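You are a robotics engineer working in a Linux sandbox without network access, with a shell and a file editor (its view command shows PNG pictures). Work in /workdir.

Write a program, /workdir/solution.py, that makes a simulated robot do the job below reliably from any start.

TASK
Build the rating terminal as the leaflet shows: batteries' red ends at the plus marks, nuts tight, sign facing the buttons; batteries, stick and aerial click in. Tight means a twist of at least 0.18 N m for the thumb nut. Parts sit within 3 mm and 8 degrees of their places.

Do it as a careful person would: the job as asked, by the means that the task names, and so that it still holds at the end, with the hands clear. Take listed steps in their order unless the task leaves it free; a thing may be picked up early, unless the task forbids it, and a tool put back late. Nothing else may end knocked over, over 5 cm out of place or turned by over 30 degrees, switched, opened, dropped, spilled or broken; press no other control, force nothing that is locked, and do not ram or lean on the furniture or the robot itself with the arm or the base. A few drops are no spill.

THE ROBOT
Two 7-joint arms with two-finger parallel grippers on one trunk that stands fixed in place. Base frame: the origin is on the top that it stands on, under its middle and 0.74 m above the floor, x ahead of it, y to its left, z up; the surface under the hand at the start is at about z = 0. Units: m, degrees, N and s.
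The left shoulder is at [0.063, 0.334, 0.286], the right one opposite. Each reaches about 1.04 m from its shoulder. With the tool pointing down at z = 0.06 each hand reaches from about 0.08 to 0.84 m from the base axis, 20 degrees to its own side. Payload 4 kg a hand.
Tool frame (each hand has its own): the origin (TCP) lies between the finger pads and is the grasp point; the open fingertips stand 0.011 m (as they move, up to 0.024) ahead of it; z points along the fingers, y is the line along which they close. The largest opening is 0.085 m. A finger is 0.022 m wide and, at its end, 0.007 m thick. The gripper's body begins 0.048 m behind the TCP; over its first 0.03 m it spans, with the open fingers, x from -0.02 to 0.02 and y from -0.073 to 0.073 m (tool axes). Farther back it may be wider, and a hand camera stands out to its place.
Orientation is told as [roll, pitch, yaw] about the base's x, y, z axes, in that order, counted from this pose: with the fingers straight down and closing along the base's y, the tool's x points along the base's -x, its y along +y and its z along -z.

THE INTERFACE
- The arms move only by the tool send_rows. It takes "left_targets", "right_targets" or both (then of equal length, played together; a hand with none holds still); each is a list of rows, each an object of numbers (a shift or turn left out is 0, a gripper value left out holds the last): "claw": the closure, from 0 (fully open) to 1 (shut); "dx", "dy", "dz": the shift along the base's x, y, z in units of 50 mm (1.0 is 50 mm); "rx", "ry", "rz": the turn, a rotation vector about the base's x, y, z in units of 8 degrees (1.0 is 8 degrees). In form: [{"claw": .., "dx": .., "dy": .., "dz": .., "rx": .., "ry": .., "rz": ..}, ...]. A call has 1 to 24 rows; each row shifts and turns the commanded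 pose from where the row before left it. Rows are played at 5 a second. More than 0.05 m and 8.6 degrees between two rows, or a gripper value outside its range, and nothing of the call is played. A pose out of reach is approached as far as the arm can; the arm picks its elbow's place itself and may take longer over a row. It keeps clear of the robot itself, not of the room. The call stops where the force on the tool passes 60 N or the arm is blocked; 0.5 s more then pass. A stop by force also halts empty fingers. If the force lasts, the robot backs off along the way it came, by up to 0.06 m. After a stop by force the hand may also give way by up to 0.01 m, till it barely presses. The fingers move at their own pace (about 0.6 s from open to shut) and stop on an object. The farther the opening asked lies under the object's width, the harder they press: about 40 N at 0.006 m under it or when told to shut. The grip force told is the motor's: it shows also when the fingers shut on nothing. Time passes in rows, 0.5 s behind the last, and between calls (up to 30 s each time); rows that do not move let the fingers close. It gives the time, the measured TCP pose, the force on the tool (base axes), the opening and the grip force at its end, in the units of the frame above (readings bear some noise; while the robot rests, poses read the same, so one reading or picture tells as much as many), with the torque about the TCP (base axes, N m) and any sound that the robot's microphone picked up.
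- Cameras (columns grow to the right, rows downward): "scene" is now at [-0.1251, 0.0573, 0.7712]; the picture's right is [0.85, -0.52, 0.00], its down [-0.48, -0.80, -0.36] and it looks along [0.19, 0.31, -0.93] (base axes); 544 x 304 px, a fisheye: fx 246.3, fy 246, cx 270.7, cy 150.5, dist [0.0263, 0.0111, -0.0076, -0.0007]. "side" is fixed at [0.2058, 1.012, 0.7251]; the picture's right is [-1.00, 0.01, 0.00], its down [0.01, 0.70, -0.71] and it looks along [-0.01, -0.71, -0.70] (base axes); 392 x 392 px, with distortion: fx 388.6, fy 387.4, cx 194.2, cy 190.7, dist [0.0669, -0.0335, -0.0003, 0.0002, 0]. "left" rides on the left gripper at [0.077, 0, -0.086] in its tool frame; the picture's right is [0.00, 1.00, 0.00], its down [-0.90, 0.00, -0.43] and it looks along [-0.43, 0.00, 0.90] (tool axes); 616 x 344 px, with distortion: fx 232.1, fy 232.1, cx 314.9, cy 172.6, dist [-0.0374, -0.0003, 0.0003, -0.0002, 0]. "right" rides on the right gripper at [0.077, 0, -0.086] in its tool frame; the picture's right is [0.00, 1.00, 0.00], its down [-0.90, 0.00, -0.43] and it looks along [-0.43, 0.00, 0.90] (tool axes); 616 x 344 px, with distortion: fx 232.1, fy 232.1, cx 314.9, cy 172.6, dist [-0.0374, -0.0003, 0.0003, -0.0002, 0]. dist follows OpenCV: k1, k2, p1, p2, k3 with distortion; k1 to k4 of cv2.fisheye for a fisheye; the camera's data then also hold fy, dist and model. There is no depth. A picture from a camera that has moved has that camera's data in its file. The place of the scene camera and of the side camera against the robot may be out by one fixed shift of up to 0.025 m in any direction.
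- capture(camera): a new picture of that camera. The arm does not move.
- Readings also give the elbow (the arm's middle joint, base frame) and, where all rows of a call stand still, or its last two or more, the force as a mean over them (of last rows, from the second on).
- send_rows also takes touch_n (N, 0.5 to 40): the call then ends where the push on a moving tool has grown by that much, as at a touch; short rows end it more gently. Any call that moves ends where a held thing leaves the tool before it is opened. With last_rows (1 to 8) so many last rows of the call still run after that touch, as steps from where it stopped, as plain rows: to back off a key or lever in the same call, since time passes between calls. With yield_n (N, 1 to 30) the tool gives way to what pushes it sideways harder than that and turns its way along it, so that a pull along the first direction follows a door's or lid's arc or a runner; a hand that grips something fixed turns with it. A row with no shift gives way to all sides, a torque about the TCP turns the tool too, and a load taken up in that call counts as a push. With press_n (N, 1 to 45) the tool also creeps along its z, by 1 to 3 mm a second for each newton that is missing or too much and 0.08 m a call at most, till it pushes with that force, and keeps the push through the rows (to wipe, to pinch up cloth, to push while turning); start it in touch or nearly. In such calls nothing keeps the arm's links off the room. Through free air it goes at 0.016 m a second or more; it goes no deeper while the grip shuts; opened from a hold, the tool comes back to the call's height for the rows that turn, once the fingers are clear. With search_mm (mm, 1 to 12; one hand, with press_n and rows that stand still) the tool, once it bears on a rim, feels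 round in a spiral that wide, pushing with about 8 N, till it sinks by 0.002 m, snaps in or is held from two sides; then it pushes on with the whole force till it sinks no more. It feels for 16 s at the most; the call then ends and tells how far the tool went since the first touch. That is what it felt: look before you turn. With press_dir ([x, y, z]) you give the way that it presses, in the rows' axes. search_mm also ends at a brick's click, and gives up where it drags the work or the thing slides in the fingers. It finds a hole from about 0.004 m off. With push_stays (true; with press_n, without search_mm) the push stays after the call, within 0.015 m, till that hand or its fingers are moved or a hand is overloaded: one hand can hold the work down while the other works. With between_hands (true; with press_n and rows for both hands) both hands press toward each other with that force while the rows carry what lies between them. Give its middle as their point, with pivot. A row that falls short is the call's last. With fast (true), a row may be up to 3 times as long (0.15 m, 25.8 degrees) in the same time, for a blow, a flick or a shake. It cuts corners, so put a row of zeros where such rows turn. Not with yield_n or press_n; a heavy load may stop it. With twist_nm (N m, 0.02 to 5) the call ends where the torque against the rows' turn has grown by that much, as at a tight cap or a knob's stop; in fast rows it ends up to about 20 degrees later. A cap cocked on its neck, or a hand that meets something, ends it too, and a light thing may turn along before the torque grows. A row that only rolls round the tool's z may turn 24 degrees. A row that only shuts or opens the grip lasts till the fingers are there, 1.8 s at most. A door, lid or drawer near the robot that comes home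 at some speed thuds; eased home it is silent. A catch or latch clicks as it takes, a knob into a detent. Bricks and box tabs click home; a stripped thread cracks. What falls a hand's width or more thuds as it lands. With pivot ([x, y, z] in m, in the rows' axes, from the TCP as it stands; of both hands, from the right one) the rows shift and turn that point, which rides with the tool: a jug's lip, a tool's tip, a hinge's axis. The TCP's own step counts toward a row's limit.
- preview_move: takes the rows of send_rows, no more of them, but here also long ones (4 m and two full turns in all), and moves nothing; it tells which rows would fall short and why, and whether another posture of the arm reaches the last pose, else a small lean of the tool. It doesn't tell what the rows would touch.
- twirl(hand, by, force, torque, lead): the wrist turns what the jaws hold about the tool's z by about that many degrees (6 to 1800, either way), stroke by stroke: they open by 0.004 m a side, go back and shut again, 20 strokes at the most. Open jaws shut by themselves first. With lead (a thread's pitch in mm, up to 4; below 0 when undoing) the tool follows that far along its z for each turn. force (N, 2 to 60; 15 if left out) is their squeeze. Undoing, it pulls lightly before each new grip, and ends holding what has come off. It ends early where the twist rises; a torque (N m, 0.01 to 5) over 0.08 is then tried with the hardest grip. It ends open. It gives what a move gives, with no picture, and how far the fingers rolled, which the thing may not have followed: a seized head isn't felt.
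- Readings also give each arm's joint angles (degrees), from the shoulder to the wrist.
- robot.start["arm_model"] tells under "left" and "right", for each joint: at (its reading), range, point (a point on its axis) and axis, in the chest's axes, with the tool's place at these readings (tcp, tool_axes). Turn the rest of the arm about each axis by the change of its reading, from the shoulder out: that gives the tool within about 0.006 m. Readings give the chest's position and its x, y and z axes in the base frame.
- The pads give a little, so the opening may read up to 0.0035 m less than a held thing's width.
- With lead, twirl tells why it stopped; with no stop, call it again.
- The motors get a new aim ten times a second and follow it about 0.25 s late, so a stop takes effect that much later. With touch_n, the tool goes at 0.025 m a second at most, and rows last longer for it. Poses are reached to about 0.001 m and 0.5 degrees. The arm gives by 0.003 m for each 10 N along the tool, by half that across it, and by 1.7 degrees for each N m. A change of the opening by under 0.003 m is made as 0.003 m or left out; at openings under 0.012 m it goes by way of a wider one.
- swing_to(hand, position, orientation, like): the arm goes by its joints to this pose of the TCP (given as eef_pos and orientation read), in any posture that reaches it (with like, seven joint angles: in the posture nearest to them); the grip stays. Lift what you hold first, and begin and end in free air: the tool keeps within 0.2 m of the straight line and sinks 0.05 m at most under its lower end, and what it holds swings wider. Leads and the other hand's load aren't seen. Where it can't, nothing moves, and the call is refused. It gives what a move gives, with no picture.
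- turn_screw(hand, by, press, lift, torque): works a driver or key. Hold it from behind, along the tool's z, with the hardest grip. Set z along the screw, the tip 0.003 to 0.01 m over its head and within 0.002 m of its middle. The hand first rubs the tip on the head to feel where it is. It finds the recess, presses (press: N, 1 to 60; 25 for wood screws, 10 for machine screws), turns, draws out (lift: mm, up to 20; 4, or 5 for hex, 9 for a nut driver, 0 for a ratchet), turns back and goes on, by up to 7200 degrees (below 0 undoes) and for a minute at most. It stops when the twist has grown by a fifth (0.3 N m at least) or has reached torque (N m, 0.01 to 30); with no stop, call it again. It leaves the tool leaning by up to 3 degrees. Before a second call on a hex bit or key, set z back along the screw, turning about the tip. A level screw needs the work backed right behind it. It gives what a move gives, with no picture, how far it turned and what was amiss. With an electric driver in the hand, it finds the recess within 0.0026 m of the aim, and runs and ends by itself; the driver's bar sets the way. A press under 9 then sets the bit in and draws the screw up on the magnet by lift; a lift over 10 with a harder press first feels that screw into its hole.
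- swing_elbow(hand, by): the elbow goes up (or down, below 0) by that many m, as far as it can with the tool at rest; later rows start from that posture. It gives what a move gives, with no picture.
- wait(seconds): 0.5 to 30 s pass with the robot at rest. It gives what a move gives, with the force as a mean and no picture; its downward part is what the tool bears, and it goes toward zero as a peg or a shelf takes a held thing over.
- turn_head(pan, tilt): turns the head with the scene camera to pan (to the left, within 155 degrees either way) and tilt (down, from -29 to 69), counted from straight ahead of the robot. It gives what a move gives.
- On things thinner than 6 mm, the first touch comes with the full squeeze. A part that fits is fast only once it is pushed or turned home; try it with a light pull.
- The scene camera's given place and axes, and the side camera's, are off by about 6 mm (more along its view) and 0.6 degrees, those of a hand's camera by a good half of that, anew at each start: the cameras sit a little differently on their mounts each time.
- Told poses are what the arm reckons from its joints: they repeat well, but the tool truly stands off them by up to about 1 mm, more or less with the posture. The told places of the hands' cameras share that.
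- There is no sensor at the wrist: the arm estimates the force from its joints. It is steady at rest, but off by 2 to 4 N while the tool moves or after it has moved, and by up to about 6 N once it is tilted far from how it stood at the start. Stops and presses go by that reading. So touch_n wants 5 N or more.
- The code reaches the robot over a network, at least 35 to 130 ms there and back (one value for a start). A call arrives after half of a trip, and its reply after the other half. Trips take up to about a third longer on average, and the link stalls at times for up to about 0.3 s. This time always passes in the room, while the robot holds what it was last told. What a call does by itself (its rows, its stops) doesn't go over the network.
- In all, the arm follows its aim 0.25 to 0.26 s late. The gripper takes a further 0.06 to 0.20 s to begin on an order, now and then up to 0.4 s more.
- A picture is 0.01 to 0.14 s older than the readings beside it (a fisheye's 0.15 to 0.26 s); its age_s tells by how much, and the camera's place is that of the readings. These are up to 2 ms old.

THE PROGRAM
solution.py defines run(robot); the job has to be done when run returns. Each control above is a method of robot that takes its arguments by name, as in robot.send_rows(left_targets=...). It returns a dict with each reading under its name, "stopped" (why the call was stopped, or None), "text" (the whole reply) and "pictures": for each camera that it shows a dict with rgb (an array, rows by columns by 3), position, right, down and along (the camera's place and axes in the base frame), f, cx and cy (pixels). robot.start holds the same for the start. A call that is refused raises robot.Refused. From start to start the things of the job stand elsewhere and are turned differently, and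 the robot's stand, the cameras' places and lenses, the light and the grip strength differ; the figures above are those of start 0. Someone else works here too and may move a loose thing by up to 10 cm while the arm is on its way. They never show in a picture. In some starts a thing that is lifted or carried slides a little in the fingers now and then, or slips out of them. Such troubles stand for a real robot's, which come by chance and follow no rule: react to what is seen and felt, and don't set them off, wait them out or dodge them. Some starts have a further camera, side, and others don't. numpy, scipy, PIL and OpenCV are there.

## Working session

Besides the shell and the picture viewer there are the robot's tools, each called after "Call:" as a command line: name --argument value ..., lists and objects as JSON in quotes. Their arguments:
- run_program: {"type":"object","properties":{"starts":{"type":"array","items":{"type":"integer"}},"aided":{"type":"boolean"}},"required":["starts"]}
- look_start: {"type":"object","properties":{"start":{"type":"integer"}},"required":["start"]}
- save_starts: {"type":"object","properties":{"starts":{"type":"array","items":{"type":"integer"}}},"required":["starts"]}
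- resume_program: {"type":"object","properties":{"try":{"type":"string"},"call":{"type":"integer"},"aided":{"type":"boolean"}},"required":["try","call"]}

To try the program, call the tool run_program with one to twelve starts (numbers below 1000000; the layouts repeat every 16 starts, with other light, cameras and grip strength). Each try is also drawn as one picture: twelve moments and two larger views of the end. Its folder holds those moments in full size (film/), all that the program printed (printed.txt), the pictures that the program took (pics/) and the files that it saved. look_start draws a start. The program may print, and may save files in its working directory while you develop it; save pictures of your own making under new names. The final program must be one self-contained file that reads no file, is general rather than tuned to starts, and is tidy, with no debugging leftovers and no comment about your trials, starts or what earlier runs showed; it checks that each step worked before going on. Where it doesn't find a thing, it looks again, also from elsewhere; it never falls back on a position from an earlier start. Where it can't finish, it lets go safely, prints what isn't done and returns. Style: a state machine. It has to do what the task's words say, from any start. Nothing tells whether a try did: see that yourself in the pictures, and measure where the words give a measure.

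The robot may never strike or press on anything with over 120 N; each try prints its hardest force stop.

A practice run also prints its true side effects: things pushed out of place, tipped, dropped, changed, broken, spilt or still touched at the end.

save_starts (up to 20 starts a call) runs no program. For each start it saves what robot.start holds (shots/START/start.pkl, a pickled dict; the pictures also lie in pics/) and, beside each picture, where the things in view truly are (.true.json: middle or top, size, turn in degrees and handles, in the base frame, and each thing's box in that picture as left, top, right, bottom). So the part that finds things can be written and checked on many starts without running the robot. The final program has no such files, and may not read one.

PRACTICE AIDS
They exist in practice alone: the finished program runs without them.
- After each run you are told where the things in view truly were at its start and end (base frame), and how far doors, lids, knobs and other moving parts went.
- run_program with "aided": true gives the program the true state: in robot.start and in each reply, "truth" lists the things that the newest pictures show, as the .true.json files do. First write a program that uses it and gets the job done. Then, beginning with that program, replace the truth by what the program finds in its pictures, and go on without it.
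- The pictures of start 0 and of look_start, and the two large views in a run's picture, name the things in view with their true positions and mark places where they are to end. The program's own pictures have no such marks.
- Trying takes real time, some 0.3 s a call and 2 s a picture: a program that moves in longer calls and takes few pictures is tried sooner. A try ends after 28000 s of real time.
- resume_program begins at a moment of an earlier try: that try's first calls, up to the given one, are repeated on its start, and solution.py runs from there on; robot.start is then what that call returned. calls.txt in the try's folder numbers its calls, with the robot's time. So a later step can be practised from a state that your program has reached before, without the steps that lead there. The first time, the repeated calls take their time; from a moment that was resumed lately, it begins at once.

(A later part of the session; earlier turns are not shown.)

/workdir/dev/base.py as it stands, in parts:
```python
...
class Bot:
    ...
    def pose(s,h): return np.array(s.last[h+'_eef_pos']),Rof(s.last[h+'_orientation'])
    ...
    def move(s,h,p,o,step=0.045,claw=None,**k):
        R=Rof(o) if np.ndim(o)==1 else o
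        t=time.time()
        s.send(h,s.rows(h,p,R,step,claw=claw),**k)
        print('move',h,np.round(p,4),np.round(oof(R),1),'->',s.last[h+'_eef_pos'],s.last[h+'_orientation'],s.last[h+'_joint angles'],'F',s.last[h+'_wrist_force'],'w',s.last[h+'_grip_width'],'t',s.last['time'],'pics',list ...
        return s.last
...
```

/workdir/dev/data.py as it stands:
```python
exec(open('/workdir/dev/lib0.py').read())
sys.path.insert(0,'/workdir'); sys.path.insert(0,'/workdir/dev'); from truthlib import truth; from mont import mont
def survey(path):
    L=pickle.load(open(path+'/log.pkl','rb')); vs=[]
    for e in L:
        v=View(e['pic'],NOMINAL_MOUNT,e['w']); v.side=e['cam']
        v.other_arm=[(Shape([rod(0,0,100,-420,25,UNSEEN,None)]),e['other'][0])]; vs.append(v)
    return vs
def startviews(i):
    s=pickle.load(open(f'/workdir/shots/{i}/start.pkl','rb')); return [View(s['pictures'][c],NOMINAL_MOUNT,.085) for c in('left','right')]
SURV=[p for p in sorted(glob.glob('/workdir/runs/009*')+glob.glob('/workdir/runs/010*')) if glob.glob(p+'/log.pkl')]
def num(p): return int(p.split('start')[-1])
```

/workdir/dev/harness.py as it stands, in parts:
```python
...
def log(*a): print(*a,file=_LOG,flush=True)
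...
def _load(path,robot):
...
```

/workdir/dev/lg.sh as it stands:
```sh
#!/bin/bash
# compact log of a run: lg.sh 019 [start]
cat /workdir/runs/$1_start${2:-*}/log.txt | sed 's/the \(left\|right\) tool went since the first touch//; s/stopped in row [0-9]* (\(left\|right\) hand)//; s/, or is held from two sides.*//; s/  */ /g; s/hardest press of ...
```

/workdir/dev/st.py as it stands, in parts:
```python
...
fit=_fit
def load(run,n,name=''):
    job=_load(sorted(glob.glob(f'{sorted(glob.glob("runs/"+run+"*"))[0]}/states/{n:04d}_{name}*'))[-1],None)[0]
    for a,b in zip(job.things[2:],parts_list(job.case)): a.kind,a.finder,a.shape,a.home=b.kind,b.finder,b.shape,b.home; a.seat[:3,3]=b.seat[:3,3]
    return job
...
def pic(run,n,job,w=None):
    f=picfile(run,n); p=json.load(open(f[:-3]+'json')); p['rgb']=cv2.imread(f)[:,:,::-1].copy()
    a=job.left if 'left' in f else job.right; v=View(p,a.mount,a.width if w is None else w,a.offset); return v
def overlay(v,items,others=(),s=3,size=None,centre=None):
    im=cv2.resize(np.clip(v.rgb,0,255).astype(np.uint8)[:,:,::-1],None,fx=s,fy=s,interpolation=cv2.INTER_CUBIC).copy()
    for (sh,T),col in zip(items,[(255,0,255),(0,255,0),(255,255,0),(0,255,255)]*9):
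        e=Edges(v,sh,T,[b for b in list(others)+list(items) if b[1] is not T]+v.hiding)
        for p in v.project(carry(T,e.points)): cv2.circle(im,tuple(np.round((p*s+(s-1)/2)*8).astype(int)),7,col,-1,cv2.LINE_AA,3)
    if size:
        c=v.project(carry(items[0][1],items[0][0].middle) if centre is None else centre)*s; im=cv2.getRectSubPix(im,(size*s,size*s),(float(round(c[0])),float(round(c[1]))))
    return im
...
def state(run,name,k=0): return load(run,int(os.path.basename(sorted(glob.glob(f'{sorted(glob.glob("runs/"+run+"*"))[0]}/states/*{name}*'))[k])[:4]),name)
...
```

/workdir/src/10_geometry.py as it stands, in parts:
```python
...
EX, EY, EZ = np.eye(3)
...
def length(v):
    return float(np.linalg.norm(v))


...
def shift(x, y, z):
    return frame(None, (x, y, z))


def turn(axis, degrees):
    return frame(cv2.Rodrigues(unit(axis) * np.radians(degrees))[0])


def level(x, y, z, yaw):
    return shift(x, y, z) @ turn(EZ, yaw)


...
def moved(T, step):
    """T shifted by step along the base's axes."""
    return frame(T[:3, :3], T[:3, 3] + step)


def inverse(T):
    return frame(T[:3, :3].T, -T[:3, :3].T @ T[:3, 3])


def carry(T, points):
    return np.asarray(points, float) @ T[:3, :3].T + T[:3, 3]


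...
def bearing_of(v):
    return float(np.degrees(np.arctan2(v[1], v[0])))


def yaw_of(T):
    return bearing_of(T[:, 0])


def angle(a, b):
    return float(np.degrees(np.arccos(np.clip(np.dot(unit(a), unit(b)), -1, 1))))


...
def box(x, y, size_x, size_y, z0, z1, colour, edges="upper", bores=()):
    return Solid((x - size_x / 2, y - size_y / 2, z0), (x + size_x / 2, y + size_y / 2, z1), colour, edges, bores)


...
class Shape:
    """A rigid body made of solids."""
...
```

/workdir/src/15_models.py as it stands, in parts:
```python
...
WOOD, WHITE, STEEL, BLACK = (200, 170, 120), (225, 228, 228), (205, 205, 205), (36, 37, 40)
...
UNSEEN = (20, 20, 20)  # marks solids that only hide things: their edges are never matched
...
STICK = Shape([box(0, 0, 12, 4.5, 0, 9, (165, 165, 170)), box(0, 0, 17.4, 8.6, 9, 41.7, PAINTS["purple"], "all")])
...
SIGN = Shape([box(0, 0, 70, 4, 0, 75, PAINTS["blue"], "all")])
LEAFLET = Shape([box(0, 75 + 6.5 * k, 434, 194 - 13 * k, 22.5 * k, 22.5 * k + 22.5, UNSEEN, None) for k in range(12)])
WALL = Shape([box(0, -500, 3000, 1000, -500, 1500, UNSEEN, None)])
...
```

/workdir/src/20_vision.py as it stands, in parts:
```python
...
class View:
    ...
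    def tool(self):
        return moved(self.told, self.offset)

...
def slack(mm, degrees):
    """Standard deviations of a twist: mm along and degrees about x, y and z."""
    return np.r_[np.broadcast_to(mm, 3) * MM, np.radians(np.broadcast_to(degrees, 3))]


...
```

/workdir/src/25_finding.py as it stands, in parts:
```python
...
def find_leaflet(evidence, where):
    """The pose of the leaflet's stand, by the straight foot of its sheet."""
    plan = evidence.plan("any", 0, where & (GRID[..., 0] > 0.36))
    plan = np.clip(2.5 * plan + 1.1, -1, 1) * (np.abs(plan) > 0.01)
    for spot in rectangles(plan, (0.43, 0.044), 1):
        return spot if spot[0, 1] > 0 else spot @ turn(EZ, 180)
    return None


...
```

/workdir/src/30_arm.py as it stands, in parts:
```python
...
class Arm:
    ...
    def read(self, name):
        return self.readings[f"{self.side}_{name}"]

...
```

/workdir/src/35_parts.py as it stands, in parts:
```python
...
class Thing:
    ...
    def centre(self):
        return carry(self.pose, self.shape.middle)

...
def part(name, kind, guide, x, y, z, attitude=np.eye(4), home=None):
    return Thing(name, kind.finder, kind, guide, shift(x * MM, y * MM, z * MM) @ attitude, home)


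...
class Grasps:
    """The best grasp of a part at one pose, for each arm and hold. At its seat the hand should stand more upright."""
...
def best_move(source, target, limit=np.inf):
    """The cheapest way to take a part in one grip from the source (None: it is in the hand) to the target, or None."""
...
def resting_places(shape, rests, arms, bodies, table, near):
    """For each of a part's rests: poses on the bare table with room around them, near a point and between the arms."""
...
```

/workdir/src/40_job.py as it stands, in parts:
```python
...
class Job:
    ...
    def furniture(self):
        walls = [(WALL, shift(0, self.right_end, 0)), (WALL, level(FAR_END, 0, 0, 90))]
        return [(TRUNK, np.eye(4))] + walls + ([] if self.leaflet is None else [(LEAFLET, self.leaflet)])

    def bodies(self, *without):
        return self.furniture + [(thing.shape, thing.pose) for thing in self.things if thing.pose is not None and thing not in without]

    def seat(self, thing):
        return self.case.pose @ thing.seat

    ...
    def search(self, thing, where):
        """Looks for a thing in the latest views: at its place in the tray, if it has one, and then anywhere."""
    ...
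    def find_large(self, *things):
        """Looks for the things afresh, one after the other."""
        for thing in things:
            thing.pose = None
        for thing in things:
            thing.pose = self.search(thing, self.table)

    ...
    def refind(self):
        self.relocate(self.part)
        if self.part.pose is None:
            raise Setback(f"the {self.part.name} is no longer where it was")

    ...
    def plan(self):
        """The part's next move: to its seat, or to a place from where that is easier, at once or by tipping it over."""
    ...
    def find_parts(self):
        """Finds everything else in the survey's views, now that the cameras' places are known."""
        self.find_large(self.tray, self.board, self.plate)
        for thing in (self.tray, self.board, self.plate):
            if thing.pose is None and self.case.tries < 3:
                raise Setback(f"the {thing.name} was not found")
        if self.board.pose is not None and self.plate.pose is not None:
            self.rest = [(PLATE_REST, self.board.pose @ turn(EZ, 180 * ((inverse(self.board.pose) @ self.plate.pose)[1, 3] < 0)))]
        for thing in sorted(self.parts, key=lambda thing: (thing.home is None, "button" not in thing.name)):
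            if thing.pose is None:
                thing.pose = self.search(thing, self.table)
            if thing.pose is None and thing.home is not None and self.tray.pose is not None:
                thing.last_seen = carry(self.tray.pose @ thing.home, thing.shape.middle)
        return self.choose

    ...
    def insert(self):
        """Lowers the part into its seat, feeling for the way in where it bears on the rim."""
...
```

```bash
cd /workdir; grep -n -A8 "^def box" src/10_geometry.py | head -14; cat > /tmp/a.py <<'E'
exec(open('/workdir/dev/st.py').read())
ims=[]
SH=Shape([box(0,148.5,420,297,-1,0,WHITE,"top")])
for d in ['043_start78','042_start64','043_start73','043_start75','043_start79','042_start66','043_start84','042_start70']:
    job=state(d,'find_parts',-1); L=job.leaflet
    T0=L@shift(0,-.025,0)@turn(EX,60); others=job.furniture[:1]
    T,q=fit(job.views,SH,T0,others,slack((15,10,.5),(5,.2,3)),(14,12,10,8,6,5,4,3,3,2,2,1.5),L@shift(0,-.025,0))
    D=inverse(L)@T; print(d,(D[:3,3]*1e3).round(1),round(yaw_of(D),1),round(angle(T[:3,2],EZ),1),round(q,2))
    if len(ims)<4:
        v=min(job.views,key=lambda v:length(v.eye-carry(T,(0.15*(-1)**len(ims),0,0)))); ims.append(overlay(v,[(SH,T)],others,s=1))
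cv2.imwrite('v/t.png',np.vstack([np.hstack(ims[i:i+2]) for i in range(0,len(ims),2)]))
E
python /tmp/a.py
```

```text
224:def box(x, y, size_x, size_y, z0, z1, colour, edges="upper", bores=()):
225-    return Solid((x - size_x / 2, y - size_y / 2, z0), (x + size_x / 2, y + size_y / 2, z1), colour, edges, bores)
226-
227-
228-def cone(x, y, r0, r1, z0, z1, colour, edges="upper", bore=0):
229-    r = max(r0, r1)
230-    return Solid((x - r, y - r, z0), (x + r, y + r, z1), colour, edges, [(x, y, bore)] if bore else (), (r0, r1))
231-
232-
043_start78 [-16.8 -25.7   0.1] -0.7 61.5 0.85
042_start64 [  1.2 -25.    0.5] -0.7 60.7 0.93
043_start73 [ -7.  -21.9   0.2] -0.7 60.2 0.84
043_start75 [  6.5 -22.8   0.9] 1.5 60.7 0.89
043_start79 [ -2.  -23.6   0.1] -1.3 62.6 0.87
042_start66 [ -9.8 -20.7   0.1] 0.7 61.8 0.82
043_start84 [  2.7 -27.8   0.7] 1.6 61.6 0.81
042_start70 [ -6.7 -23.5   0.5] -0.1 61.5 0.88
```

View /workdir/v/t.png

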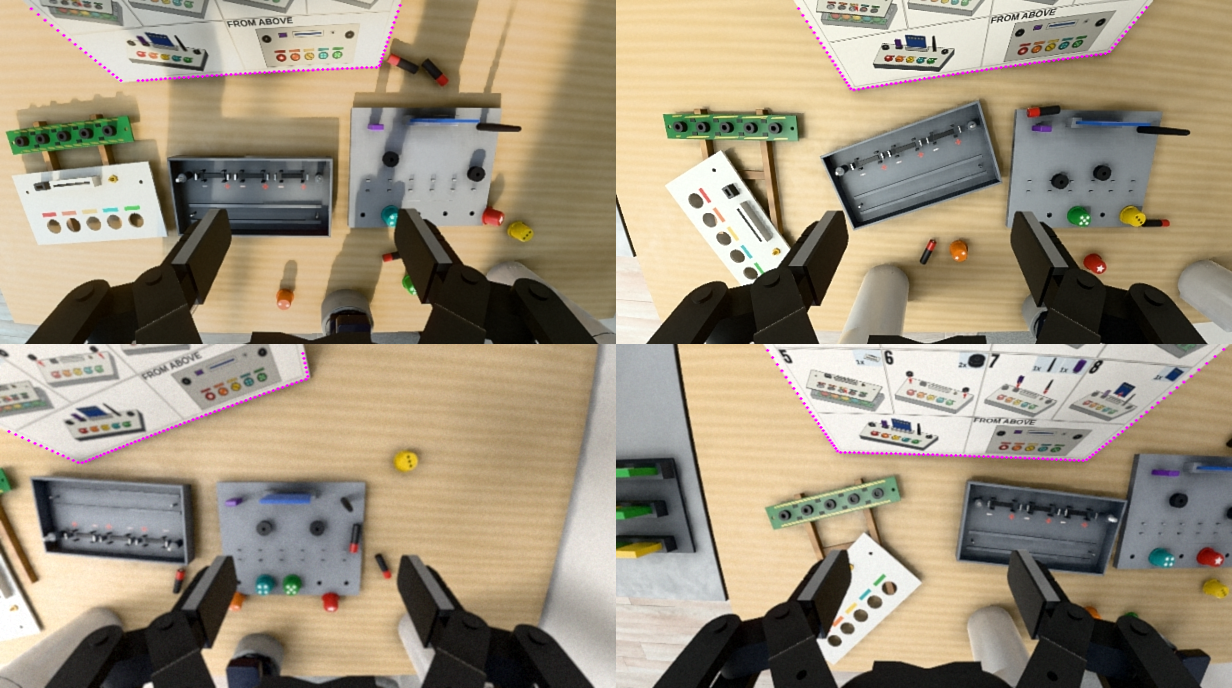

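```bash
cd /workdir; python - <<'E'
import sys; sys.path.insert(0,'dev'); from ed import *
cut('15','LEAFLET = ','WALL = ','''LEAFLET = Shape([box(0, 97 + 6 * k, 424, 194 - 12 * k, 22.5 * k, 22.5 * k + 22.5, UNSEEN, None) for k in range(12)])
SHEET, SHEET_SLOPE = Shape([box(0, 148.5, 420, 297, -1, 0, WHITE, "top")]), 61.5  # the leaflet's front
''')
sub('25','''        return spot if spot[0, 1] > 0 else spot @ turn(EZ, 180)
    return None
''','''        return spot @ turn(EZ, 180 * (spot[0, 1] < 0)) @ shift(0, -0.024, 0)
    return None


def trace_leaflet(views, pose, others):
    """The pose of the leaflet's stand, refined by the edges of its sheet."""
    sheet, quality = fit(views, SHEET, pose @ turn(EX, SHEET_SLOPE), others, slack((15, 10, 0.5), (1, 0.2, 3)),
                         (14, 12, 10, 8, 6, 5, 4, 3, 3, 2, 2, 1.5), pose)
    return level(*sheet[:2, 3], 0, yaw_of(sheet)) if quality > 0.55 else pose
''')
sub('40','''        self.find_large(self.tray, self.board, self.plate)
        for thing in (self.tray''','''        if self.leaflet is not None:
            self.leaflet = trace_leaflet(self.views, self.leaflet, self.furniture[:1])
        self.find_large(self.tray, self.board, self.plate)
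        for thing in (self.tray''')
E
cat > /tmp/a.py <<'E'
exec(open('/workdir/dev/st.py').read())
import collections
R=collections.defaultdict(list)
for d in sorted(glob.glob('runs/04[123]_*')+glob.glob('runs/03[78]_*')):
    job=state(d[5:],'find_parts',-1); i=int(d.split('start')[1])
    if job.leaflet is None: print(d,'none'); continue
    L=job.leaflet@shift(0,-.024,0); T=trace_leaflet(job.views,L,job.furniture[:1])
    R[i%16].append(f'{T[0,3]*1e3:.0f},{T[1,3]*1e3:.0f},{yaw_of(T):.1f}'+'!'*(T is L))
for k in sorted(R): print(k,*R[k])
job=load('043_start78',215,'recover'); L=job.leaflet@shift(0,-.024,0); job.leaflet=trace_leaflet(state('043_start78','find_parts').views,L,job.furniture[:1])
job.part.pose=job.search(job.part,job.table); print(job.part.centre*1e3); job.refind(); m=job.plan(); print(m.arm.side,m.cost,m.hold.width,np.allclose(m.goal,job.seat(job.part)))
E
python /tmp/a.py
```

```text
Traceback (most recent call last):
  File "/tmp/a.py", line 5, in <module>
    job=state(d[5:],'find_parts',-1); i=int(d.split('start')[1])
  File "<string>", line 41, in state
IndexError: list index out of range
```

```bash
cd /workdir; W=150 dev/lg.sh 043 77 | grep -v "twirl\|swing\|fit#" | sed -n '/SETBACK the right arm/,$p' | grep -E "^\[.*(approach|pick|draw|exam|seek|push)|SETB|move|noway|preview" | cut -c1-150 | head -90
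```

```text
 !! SETBACK the right arm has no way there
[304 t=419.8] approach yellow button 
[338 t=476.0] pick [122.65 -89.93 15.36] tip2 
 move right seat cost 1.0 tilt 13,15 open 40,40 [ 0.68 80.36 44.99 11.23]
[364 t=513.4] approach teal button 
[371 t=518.8] pick [234.19 -0.61 19.82] tip0 
 move right seat cost 0.0 tilt 0,0 open 40,40 [ 0.59 54.47 -19.89 0. ]
[393 t=541.5] approach green button 
[403 t=551.9] pick [43.02 96.96 14.87] tip0 
 move right seat cost 0.0 tilt 0,0 open 40,40 [ 0.56 49.1 -2.97 0. ]
[432 t=582.4] approach face plate 
[443 t=603.6] pick [195.68 601.4 23.04] tip0 
 move left seat cost 0.2 tilt 0,0 open 30,30 [ 0.29 18.25 107.66 0. ]
[465 t=628.5] approach thumb nut 
[474 t=639.6] pick [341.93 -96.89 18.43] tip1 
 move left seat cost 2.6 tilt 1,0 open 38,38 [ 0.26 15.59 -6.97 0. ]
[512 t=863.2] approach thumb nut 
[519 t=871.8] pick [348.87 85.25 12.4 ] tip90 
 move left STAGE [408. 340. 12.8] cost 2.4 tilt 0,0 open 38,38 [ 0.35 20.38 -1.66 0. ]
[538 t=902.5] approach thumb nut 
 noway right 13 ways [0.39 0.26 0.12] 180 -> [0.39 0.34 0.08] 180 [ 0.6 58.82 -111.58 54.55 0.68 66.15 -102.85 49.89] [ 84. 55. 8. 71. 48. 55. -108.]
 !! SETBACK the right arm has no way there
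[554 t=925.5] examine 
[560 t=932.6] approach thumb nut 
[572 t=949.1] pick [407.45 339.31 10.95] tip90 
 move left STAGE [408. 340. 12.8] cost 2.9 tilt 0,0 open 38,38 [ 0.35 20.82 118.7 0. ]
[591 t=981.3] approach thumb nut 
[605 t=997.7] pick [492.39 4.28 10.8 ] tip92 
 move right STAGE [492. 4. 12.8] cost 2.6 tilt 2,0 open 26,26 [ 0.55 46.12 -7.71 0. ]
[625 t=1026.5] approach thumb nut 
[637 t=1041.5] pick [489.86 3.75 10.83] tip90 
 move left STAGE [432. 136. 12.8] cost 2.6 tilt 0,0 open 38,38 [ 0.42 29.21 -2.47 0. ]
[658 t=1072.1] approach thumb nut 
[697 t=1126.0] pick [491.91 3.12 11.46] tip90 
 move right STAGE [492. 4. 12.8] cost 3.3 tilt 0,0 open 38,38 [ 0.55 45.79 -97.46 0. ]
[722 t=1169.2] approach thumb nut 
[729 t=1174.9] pick [492.27 3.23 11.11] tip91 
 move right STAGE [492. 4. 12.8] cost 3.6 tilt 1,0 open 38,38 [ 0.55 45.88 82.04 0. ]
[749 t=1202.3] approach thumb nut 
[759 t=1211.3] pick [431.89 135.7 11.74] tip91 
 move right STAGE [432. 136. 12.8] cost 4.0 tilt 15,15 open 26,26 [ 0.52 27.9 -36.01 13.43]
[778 t=1235.8] approach thumb nut 
[788 t=1246.8] pick [494.33 3.87 12.76] tip90 
 move right STAGE [432. 136. 7.] cost 11.1 tilt 45,45 open 38,38 [ 0.66 83.1 -131.05 39.53]
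[813 t=1287.6] approach thumb nut 
[857 t=1346.0] pick [490.08 5.15 5.76] tip1 
 move right seat cost 1.4 tilt 1,0 open 38,38 [ 0.57 51.85 -70.08 0. ]
[908 t=1603.9] approach memory stick 
[917 t=1616.2] pick [389.93 37.6 24.83] tip2 
 move left seat cost 0.2 tilt 2,0 open 21,21 [ 0.28 22.58 -85.98 0. ]
 !! SETBACK the memory stick did not go in
 !! SETBACK the memory stick did not go in
[986 t=1690.2] approach memory stick 
[1006 t=1721.2] pick [317.04 370.84 40.88] tip92 
 move left STAGE [522.06 -6.43 4.3 ] cost 6.0 tilt 22,0 open 54,54 [ 0.55 45.9 97.01 0. ]
[1025 t=1762.4] approach memory stick 
[1037 t=1778.7] pick [393.73 462.26 4.3 ] tip90 
 move left STAGE [397.58 346.06 4.3 ] cost 2.7 tilt 0,0 open 29,29 [ 0.36 20.44 -58.53 0. ]
[1056 t=1815.0] approach memory stick 
[1067 t=1832.2] pick [409.62 327.73 4.3 ] tip90 
 move right STAGE [408. 328. 0.] cost 10.2 tilt 45,45 open 29,29 [ 0.65 56.43 109.64 55.5 ]
 noway right 0 ways [0.42 0.31 0.08] -60 -> [0.41 0.32 0.08] 119 [ 0.65 58.51 105.38 53.41 0.65 58.21 -76.48 53.22] [ 39. 66. -13. 57. -41. 54. 100.]
 !! SETBACK the right arm has no way there
[1071 t=1850.3] examine 
[1078 t=1858.0] approach memory stick 
[1099 t=1898.8] pick [409.05 327.46 4.3 ] tip90 
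 move right STAGE [432. 136. 0.] cost 10.1 tilt 45,45 open 29,29 [ 0.56 57.8 -47.65 56.6 ]
[1121 t=1931.3] approach memory stick 
[1150 t=1978.0] pick [473.27 13.87 4.3 ] tip90 
 move right STAGE [432. 136. 0.] cost 9.7 tilt 45,45 open 29,29 [ 0.61 69.65 -130.4 46.92]
[1176 t=2020.4] approach memory stick 
[1190 t=2039.8] pick [492.28 16.17 20.85] tip0 
 move left seat cost 2.3 tilt 0,0 open 29,29 [ 0.28 22.59 3.95 0. ]
[1216 t=2084.5] approach aerial 
[1225 t=2093.8] pick [ 388.34 -141.76 51.34] tip0 
 move right seat cost 0.0 tilt 0,0 open 25,25 [ 0.61 59.45 3.36 0. ]
[1251 t=2123.4] approach sign 
[1258 t=2129.2] pick [399.82 -52.71 48.93] tip1 
 move right seat cost 0.1 tilt 1,0 open 16,16 [ 0.68 74.63 30.3 0. ]
 !! SETBACK the sign did not go in
```

```bash
cd /workdir; W=170 dev/lg.sh 043 77 | grep -v "twirl\|swing" | awk '/^\[917 /{f=1} /^\[986 /{f=0} f' | cut -c1-165; cat > /tmp/a.py <<'E'
exec(open('/workdir/dev/st.py').read())
S=sorted(glob.glob('runs/043_start77/states/*'))
for f in S:
    n=int(os.path.basename(f)[:4])
    if 512<n<860 and f.endswith(('pick.pkl','choose.pkl')):
        job=_load(f,None)[0]; t=job.part
        print(os.path.basename(f),t.tries,t.centre.round(3),'axis',round(bearing_of(t.pose[:3,2])), ('goal',job.move.goal[:2,3].round(3),round(bearing_of(job.move.goal[:3,2])),round(job.move.cost,1)) if 'pick' in f else '')
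E
python /tmp/a.py
```

```text
[917 t=1616.2] pick [389.93 37.6 24.83] tip2 
 move left seat cost 0.2 tilt 2,0 open 21,21 [ 0.28 22.58 -85.98 0. ]
 #923 1624.0 l 1  z 49.6 F [-1.3, -1.6, 4.0] w 0.0088 34.0
 fit#924 held q=0.60 d [-0.1 -0.1 -0. ] [ 0.2 0.4 -0.6]
 fit#924 held q=0.68 d [ 0.1 -0.1 0.8] [ 0.9 -1.1 -0. ]
 fit#924 held q=0.76 d [-5.4 -0. -4. ] [ 0.2 3.2 -0.1]
 fit#927 held q=0.85 d [-0.2 0. -0.2] [ 0.1 -0. 0. ]
 fit#930 held q=0.81 d [0. 0. 0.] [-0. -0.1 0. ]
 fit#930 guide q=0.98 d [ 0.3 0.2 -0.1] [-0. -0. -0.]
 #932 1633.4 l 4 touch_n: 9 z 107.6 F [0.2, -1.3, 1.3] w 0.0088 33.8
 fit#933 guide q=0.99 d [-0. 0.1 -0.1] [-0. -0.1 0. ]
 #935 1635.5 l 2 touch_n: 9 z 102.2 F [0.5, -1.5, 1.2] w 0.0088 34.4
[935 t=1635.5] insert short 10.6
 #936 1638.0 l 10 touch_n: 6 z 93.3 F [0.0, -1.6, 1.5] w 0.0088 33.7 : TOUCH
 #937 1639.6 l 5 press_n: 25 z 93.3 F [-3.6, -0.9, 24.0] w 0.0088 33.4
 #938 1641.2 l 5 press_n: 36 z 93.3 F [-5.8, -0.5, 38.0] w 0.0088 33.7
 #939 1642.8 l 5 press_n: 45 z 93.3 F [-6.7, -0.2, 43.5] w 0.0088 33.5
 !! SETBACK the memory stick did not go in
[944 t=1646.9] recover 
 #945 1648.5 r wait seconds: 1 z 330.9 F [-0.4, 1.4, -2.3] w 0.0364 0.1
 fit#947 held q=0.73 d [-0.7 -0. -1.1] [-0.2 -0.7 -0.2]
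 fit#950 held q=0.72 d [-0.7 -0. -1.6] [-0.1 2.5 -0.1]
 fit#950 guide q=0.98 d [-0.4 0.1 -0.1] [-0.1 -0. 0. ]
 #952 1653.9 l 5 touch_n: 9 z 104.9 F [0.3, -1.0, 2.1] w 0.0088 34.1
 fit#953 guide q=0.99 d [ 0.2 -0. -0.1] [-0. -0.1 -0. ]
 #955 1656.0 l 2 touch_n: 9 z 98.7 F [-0.2, -0.7, 2.2] w 0.0088 33.5
[955 t=1656.0] insert short 9.8
 #956 1658.5 l 10 touch_n: 6 z 90.1 F [-0.5, -1.2, 2.0] w 0.0088 33.3 : TOUCH
 #957 1660.1 l 5 press_n: 25 z 90.1 F [-3.7, -0.3, 24.9] w 0.0088 33.7
 #958 1661.7 l 5 press_n: 36 z 90.0 F [-5.7, 0.2, 36.3] w 0.0088 33.8
 #959 1663.3 l 5 press_n: 45 z 90.0 F [-7.1, 0.6, 44.7] w 0.0088 33.8
 !! SETBACK the memory stick did not go in
[964 t=1667.5] recover 
 #965 1669.2 r wait seconds: 1 z 330.9 F [-0.5, 1.3, -2.3] w 0.0364 0.1
 fit#967 held q=0.77 d [-1. -0. -2.4] [-0. 1.8 -0. ]
 fit#970 held q=0.82 d [ 0. -0. -0.2] [-0.1 0.5 0.1]
 fit#970 guide q=0.98 d [-0. 0.1 -0.1] [-0. -0. 0.]
 #972 1674.5 l 4 touch_n: 9 z 101.7 F [-0.5, -0.9, 1.2] w 0.0088 33.9
 fit#973 guide q=0.97 d [-0.1 0. -0.1] [-0.1 -0.1 0. ]
 #975 1676.7 l 2 touch_n: 9 z 95.6 F [-0.8, -1.0, 2.0] w 0.0088 34.1
[975 t=1676.7] insert short 9.5
 #976 1679.1 l 10 touch_n: 6 z 87.3 F [-1.0, -0.8, 1.6] w 0.0088 33.5 : TOUCH
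 #977 1680.7 l 5 press_n: 25 z 87.3 F [-4.1, 0.3, 24.7] w 0.0088 34.1
 #978 1682.3 l 5 press_n: 36 z 87.3 F [-5.7, 1.0, 36.2] w 0.0088 33.3
 #979 1683.9 l 5 press_n: 45 z 87.2 F [-6.9, 1.5, 44.7] w 0.0088 33.4
[984 t=1688.0] release short -3.4
0519_pick.pkl 0 [0.35 0.09 0.01] axis 89 ('goal', array([0.41, 0.34]), 180, np.float64(2.4))
0538_choose.pkl 1 [0.41 0.34 0.01] axis 180 
0560_choose.pkl 2 [0.41 0.34 0.01] axis 180 
0572_pick.pkl 2 [0.41 0.34 0.01] axis 179 ('goal', array([0.41, 0.34]), -60, np.float64(2.9))
0591_choose.pkl 3 [0.49 0.   0.01] axis 120 
0605_pick.pkl 3 [0.49 0.   0.01] axis 120 ('goal', array([0.49, 0.  ]), 120, np.float64(2.6))
0625_choose.pkl 4 [0.49 0.   0.01] axis 120 
0637_pick.pkl 4 [0.49 0.   0.01] axis 120 ('goal', array([0.43, 0.14]), 150, np.float64(2.6))
0658_choose.pkl 5 [0.49 0.   0.01] axis 120 
0697_pick.pkl 5 [0.49 0.   0.01] axis 120 ('goal', array([0.49, 0.  ]), -60, np.float64(3.3))
0722_choose.pkl 6 [0.49 0.   0.01] axis -60 
0729_pick.pkl 6 [0.49 0.   0.01] axis -60 ('goal', array([0.49, 0.  ]), 120, np.float64(3.6))
0749_choose.pkl 7 [0.43 0.14 0.01] axis -60 
0759_pick.pkl 7 [0.43 0.14 0.01] axis -61 ('goal', array([0.43, 0.14]), -60, np.float64(4.0))
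0778_choose.pkl 8 [0.49 0.   0.01] axis -60 
0788_pick.pkl 8 [0.49 0.   0.01] axis -60 ('goal', array([0.43, 0.14]), 0, np.float64(11.1))
0813_choose.pkl 9 [0.49 0.   0.01] axis -55 
0857_pick.pkl 9 [0.49 0.01 0.01] axis 53 ('goal', array([0.33, 0.16]), 0, np.float64(1.4))
```

```bash
cd /workdir; sed -n '/^def clearance/,/^$/p' src/*.py; cat > /tmp/a.py <<'E'
exec(open('/workdir/dev/st.py').read())
job=load('043_start77',935,'insert'); ims=[]
j0=load('043_start77',917,'pick'); H0=inverse(j0.move.hold.tool)
for n in (924,927,930,933):
    v=pic('043_start77',n,job); ims.append(np.vstack([overlay(v,[(STICK,v.tool@H)],[],s=3,size=110,centre=carry(v.tool@H0,STICK.middle)) for H in (shift(9,9,9),H0,job.held)]))
cv2.imwrite('v/t.png',np.hstack(ims))
for n in (605,637,697,729,759):
    job=load('043_start77',n,'pick'); t=job.part; b=job.bodies(t); job.left.barred=[]; job.right.barred=[]
    for name,P in (('as seen',t.pose),('ideal',moved(level(0,0,0,bearing_of(t.pose[:3,2])+90)@turn(EX,90),np.r_[t.pose[:2,3],.0128]))):
        src=Grasps(t.kind,P,job.arms,b,0); ms=[best_move(src,Grasps(t.kind,p,job.arms,b,0)) for p in job.resting_places(t.kind.rests[:1])]
        print(n,name,[m and (m.arm.side[0],round(float(m.cost),1)) for m in ms])
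E
python /tmp/a.py
```

```text
def clearance(poses, balls, bodies, enough):
    """How far balls (x, y, z, radius), taken to each of the poses, stay off the table and the bodies."""
    points = np.concatenate([carry(T, balls[:, :3]) for T in poses])
    radii = np.tile(balls[:, 3], len(poses))
    least = min(enough, (points[:, 2] - radii).min())
    lo, hi = (points - radii[:, None]).min(0), (points + radii[:, None]).max(0)
    for shape, T in bodies:
        centre = carry(T, shape.middle)
        if length(centre - np.clip(centre, lo, hi)) > shape.reach + least:
            continue
        local = carry(inverse(T), points)
        near = np.flatnonzero(lengths(local - np.clip(local, shape.lo, shape.hi)) - radii < max(least, 1e-9))
        if len(near):
            least = min(least, (shape.gap(local[near]) - radii[near]).min())
    return float(least)

605 as seen [None, None, None, None]
605 ideal [('r', 10.5), ('r', 10.5), ('r', 10.4), ('r', 10.5)]
637 as seen [None, None, None, None]
637 ideal [('r', 10.5), ('r', 10.5), ('r', 10.4), ('r', 10.5)]
697 as seen [None, None, None, None]
697 ideal [('r', 10.5), ('r', 10.5), ('r', 10.4), ('r', 10.5)]
729 as seen [None, None, None, None]
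729 ideal [('r', 10.5), ('r', 10.5), ('r', 10.4), ('r', 10.5)]
759 as seen [None, None, None, None]
759 ideal [('r', 10.7), ('r', 10.7), ('r', 10.7), ('r', 10.7)]
```

View /workdir/v/t.png

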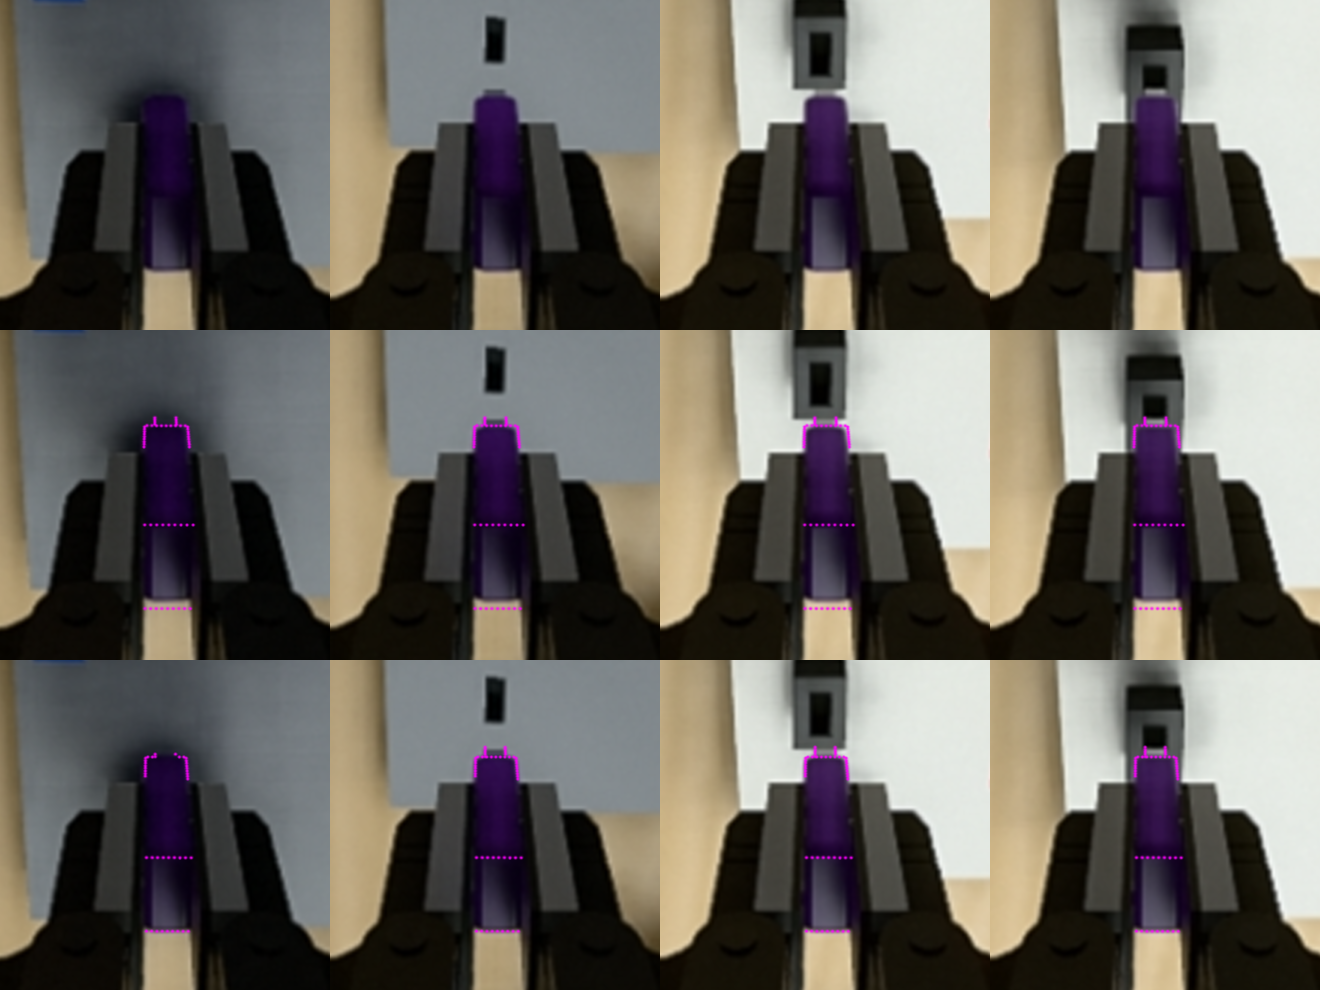

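```bash
cd /workdir; python - <<'E'
import glob,re,collections,numpy as np
Q=collections.defaultdict(list); big=[]
for f in sorted(glob.glob('runs/03[78]_*/log.txt')+glob.glob('runs/04[23]_*/log.txt')):
    name=None; L=open(f).read().split('\n'); first=False
    for i,l in enumerate(L):
        m=re.match(r'\[\d+ t=.*\] approach (.*?) *$',l)
        if m: name=m.group(1).split()[-1]
        if '] pick' in l: first=True
        m=re.match(r' +fit#(\d+) held q=(\S+) d \[(.*?)\] \[(.*?)\]',l)
        if m:
            d=np.array(m.group(3).split(),float); r=np.array(m.group(4).split(),float)
            if first: Q[name].append(float(m.group(2))); first=False
            last=not L[i+1].startswith(f'     fit#{m.group(1)} held')
            if last and float(m.group(2))>.7 and (np.abs(d).max()>2.2 or np.abs(r).max()>5): big.append((f[5:-8],name,m.group(1),m.group(2),d,r))
for k,v in Q.items(): print(k,len(v),np.percentile(v,[0,10,50,90]).round(2))
for b in big:
    if b[0][:3] in('042','043') or b[1]=='stick': print(*b)
E
for f in runs/04[23]_*/log.txt; do awk '/approach memory/{f=1} /approach aerial/{f=0} f' $f | grep -E "insert short|touch_n': 6|press_n" | sed -E "s/.*short ([-0-9.]+).*/S\1/; s/.*(touch_n|press_n)': ([0-9]+).*z ([0-9.]+) F.* w [0-9.]+ [0-9.]+(.{0,8}).*/\2:\3\4/; s/ : TOUCH//; s/ heard: /*/" | head -7 | tr '\n' ' '; echo; done | cut -c1-100
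```

```text
battery 104 [0.27 0.47 0.62 0.76]
board 31 [0.68 0.79 0.83 0.85]
button 156 [0.5  0.66 0.79 0.88]
plate 32 [0.79 0.82 0.87 0.91]
nut 96 [0.   0.54 0.7  0.9 ]
stick 46 [0.41 0.46 0.68 0.88]
aerial 28 [0.62 0.68 0.77 0.89]
sign 33 [0.66 0.69 0.8  0.92]
037_start51 stick 558 0.78 [-3.2  0.4 -2.7] [-0.1 -1.3  2.3]
037_start51 stick 699 0.93 [-0.8 -0.1 -0.7] [ 0.7  5.7 -0.4]
037_start53 stick 568 0.80 [-5.7  0.2 -4.7] [-0.   2.4  1.4]
037_start53 stick 660 0.80 [-1.6 -0.  -1. ] [-0.3 -9.8 -0.3]
037_start54 stick 601 0.74 [ 0.2  0.1 -0.4] [ -0.7 -18.2   0.5]
037_start54 stick 604 0.74 [ 3.1 -0.6  1.9] [ 1.4 -5.4 -4.3]
037_start54 stick 621 0.77 [-8.   0.  -6.6] [-1.7 -7.   2.1]
037_start55 stick 673 0.75 [-5.8  0.3 -4.6] [-0.   2.2  0.6]
042_start65 battery 168 0.74 [-2.1  0.3 -1.2] [-0.2 -9.8  0.9]
042_start65 battery 305 0.77 [-2.6 -0.1 -1.1] [ 0.3 -7.1 -0.9]
042_start68 nut 551 0.79 [ 1.1 -0.1  1. ] [-4.1 -5.5  0.2]
042_start68 nut 987 0.73 [-0.5  0.3 -0. ] [ 3.9 -5.5  0.6]
042_start70 stick 547 0.82 [-3.5  0.  -2.3] [-0.4 -2.9  0.5]
042_start71 battery 181 0.74 [-2.9 -0.2 -1.9] [-1.3 36.2 -1.1]
043_start73 battery 138 0.74 [-2.6 -0.3 -2.1] [ 1.  33.9  0.3]
043_start76 battery 107 0.86 [-2.3  0.1 -1.5] [ 0.6 -7.3 -0.1]
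043_start77 nut 796 0.74 [ 1.7 -0.   1.7] [-0.2  7.1 -0.1]
043_start77 stick 924 0.76 [-5.4 -0.  -4. ] [ 0.2  3.2 -0.1]
043_start77 stick 967 0.77 [-1.  -0.  -2.4] [-0.   1.8 -0. ]
043_start77 stick 1013 0.74 [-0.1  1.3 -0.7] [ -1.3 -33.5  -0.8]
043_start77 stick 1016 0.89 [-2.8  0.5 -2.4] [ -2.2 -25.   -0.5]
043_start84 button 415 0.73 [-0.1  0.  -0.2] [-0.9 23.4  0.9]
043_start84 plate 590 0.94 [ 0.2 -0.1  3.5] [0.4 0.1 0. ]
043_start84 nut 664 0.80 [-3.1  0.2 -2.8] [ 1.2 -1.8 -0.5]
6:90.5 stopped 7:90.1 25:84.7* 
6:90.2 stopped 7:90.2 25:84.0* 
6:88.7 stopped 7:88.6 25:83.4* 
6:92.1 stopped 7:92.1 10:89.5 the lef 25:84.8* 

6:92.0 stopped 7:91.9 10:88.1 the lef 25:85.1* 
6:90.6 stopped 7:89.4 25:84.1* 
6:91.8 stopped 7:91.8 10:89.0 the rig 25:84.8* 
6:92.6 stopped 7:92.6 10:88.0 the rig 25:84.4* 
6:89.6 stopped 7:89.4 25:83.7* 
6:91.7 stopped 7:91.7 10:90.1 the rig 25:85.2* 
6:91.3 stopped 7:91.2 10:88.3 the lef 25:83.6* 
6:90.9 stopped 7:90.1 25:84.0* 
6:93.3 stopped 25:93.3 36:93.3 45:93.3 6:90.1 stopped 25:90.1 36:90.0 

6:90.4 stopped 7:89.3 25:84.4* 
6:93.9 stopped 7:93.9 10:91.9 the lef 25:86.2* 
```

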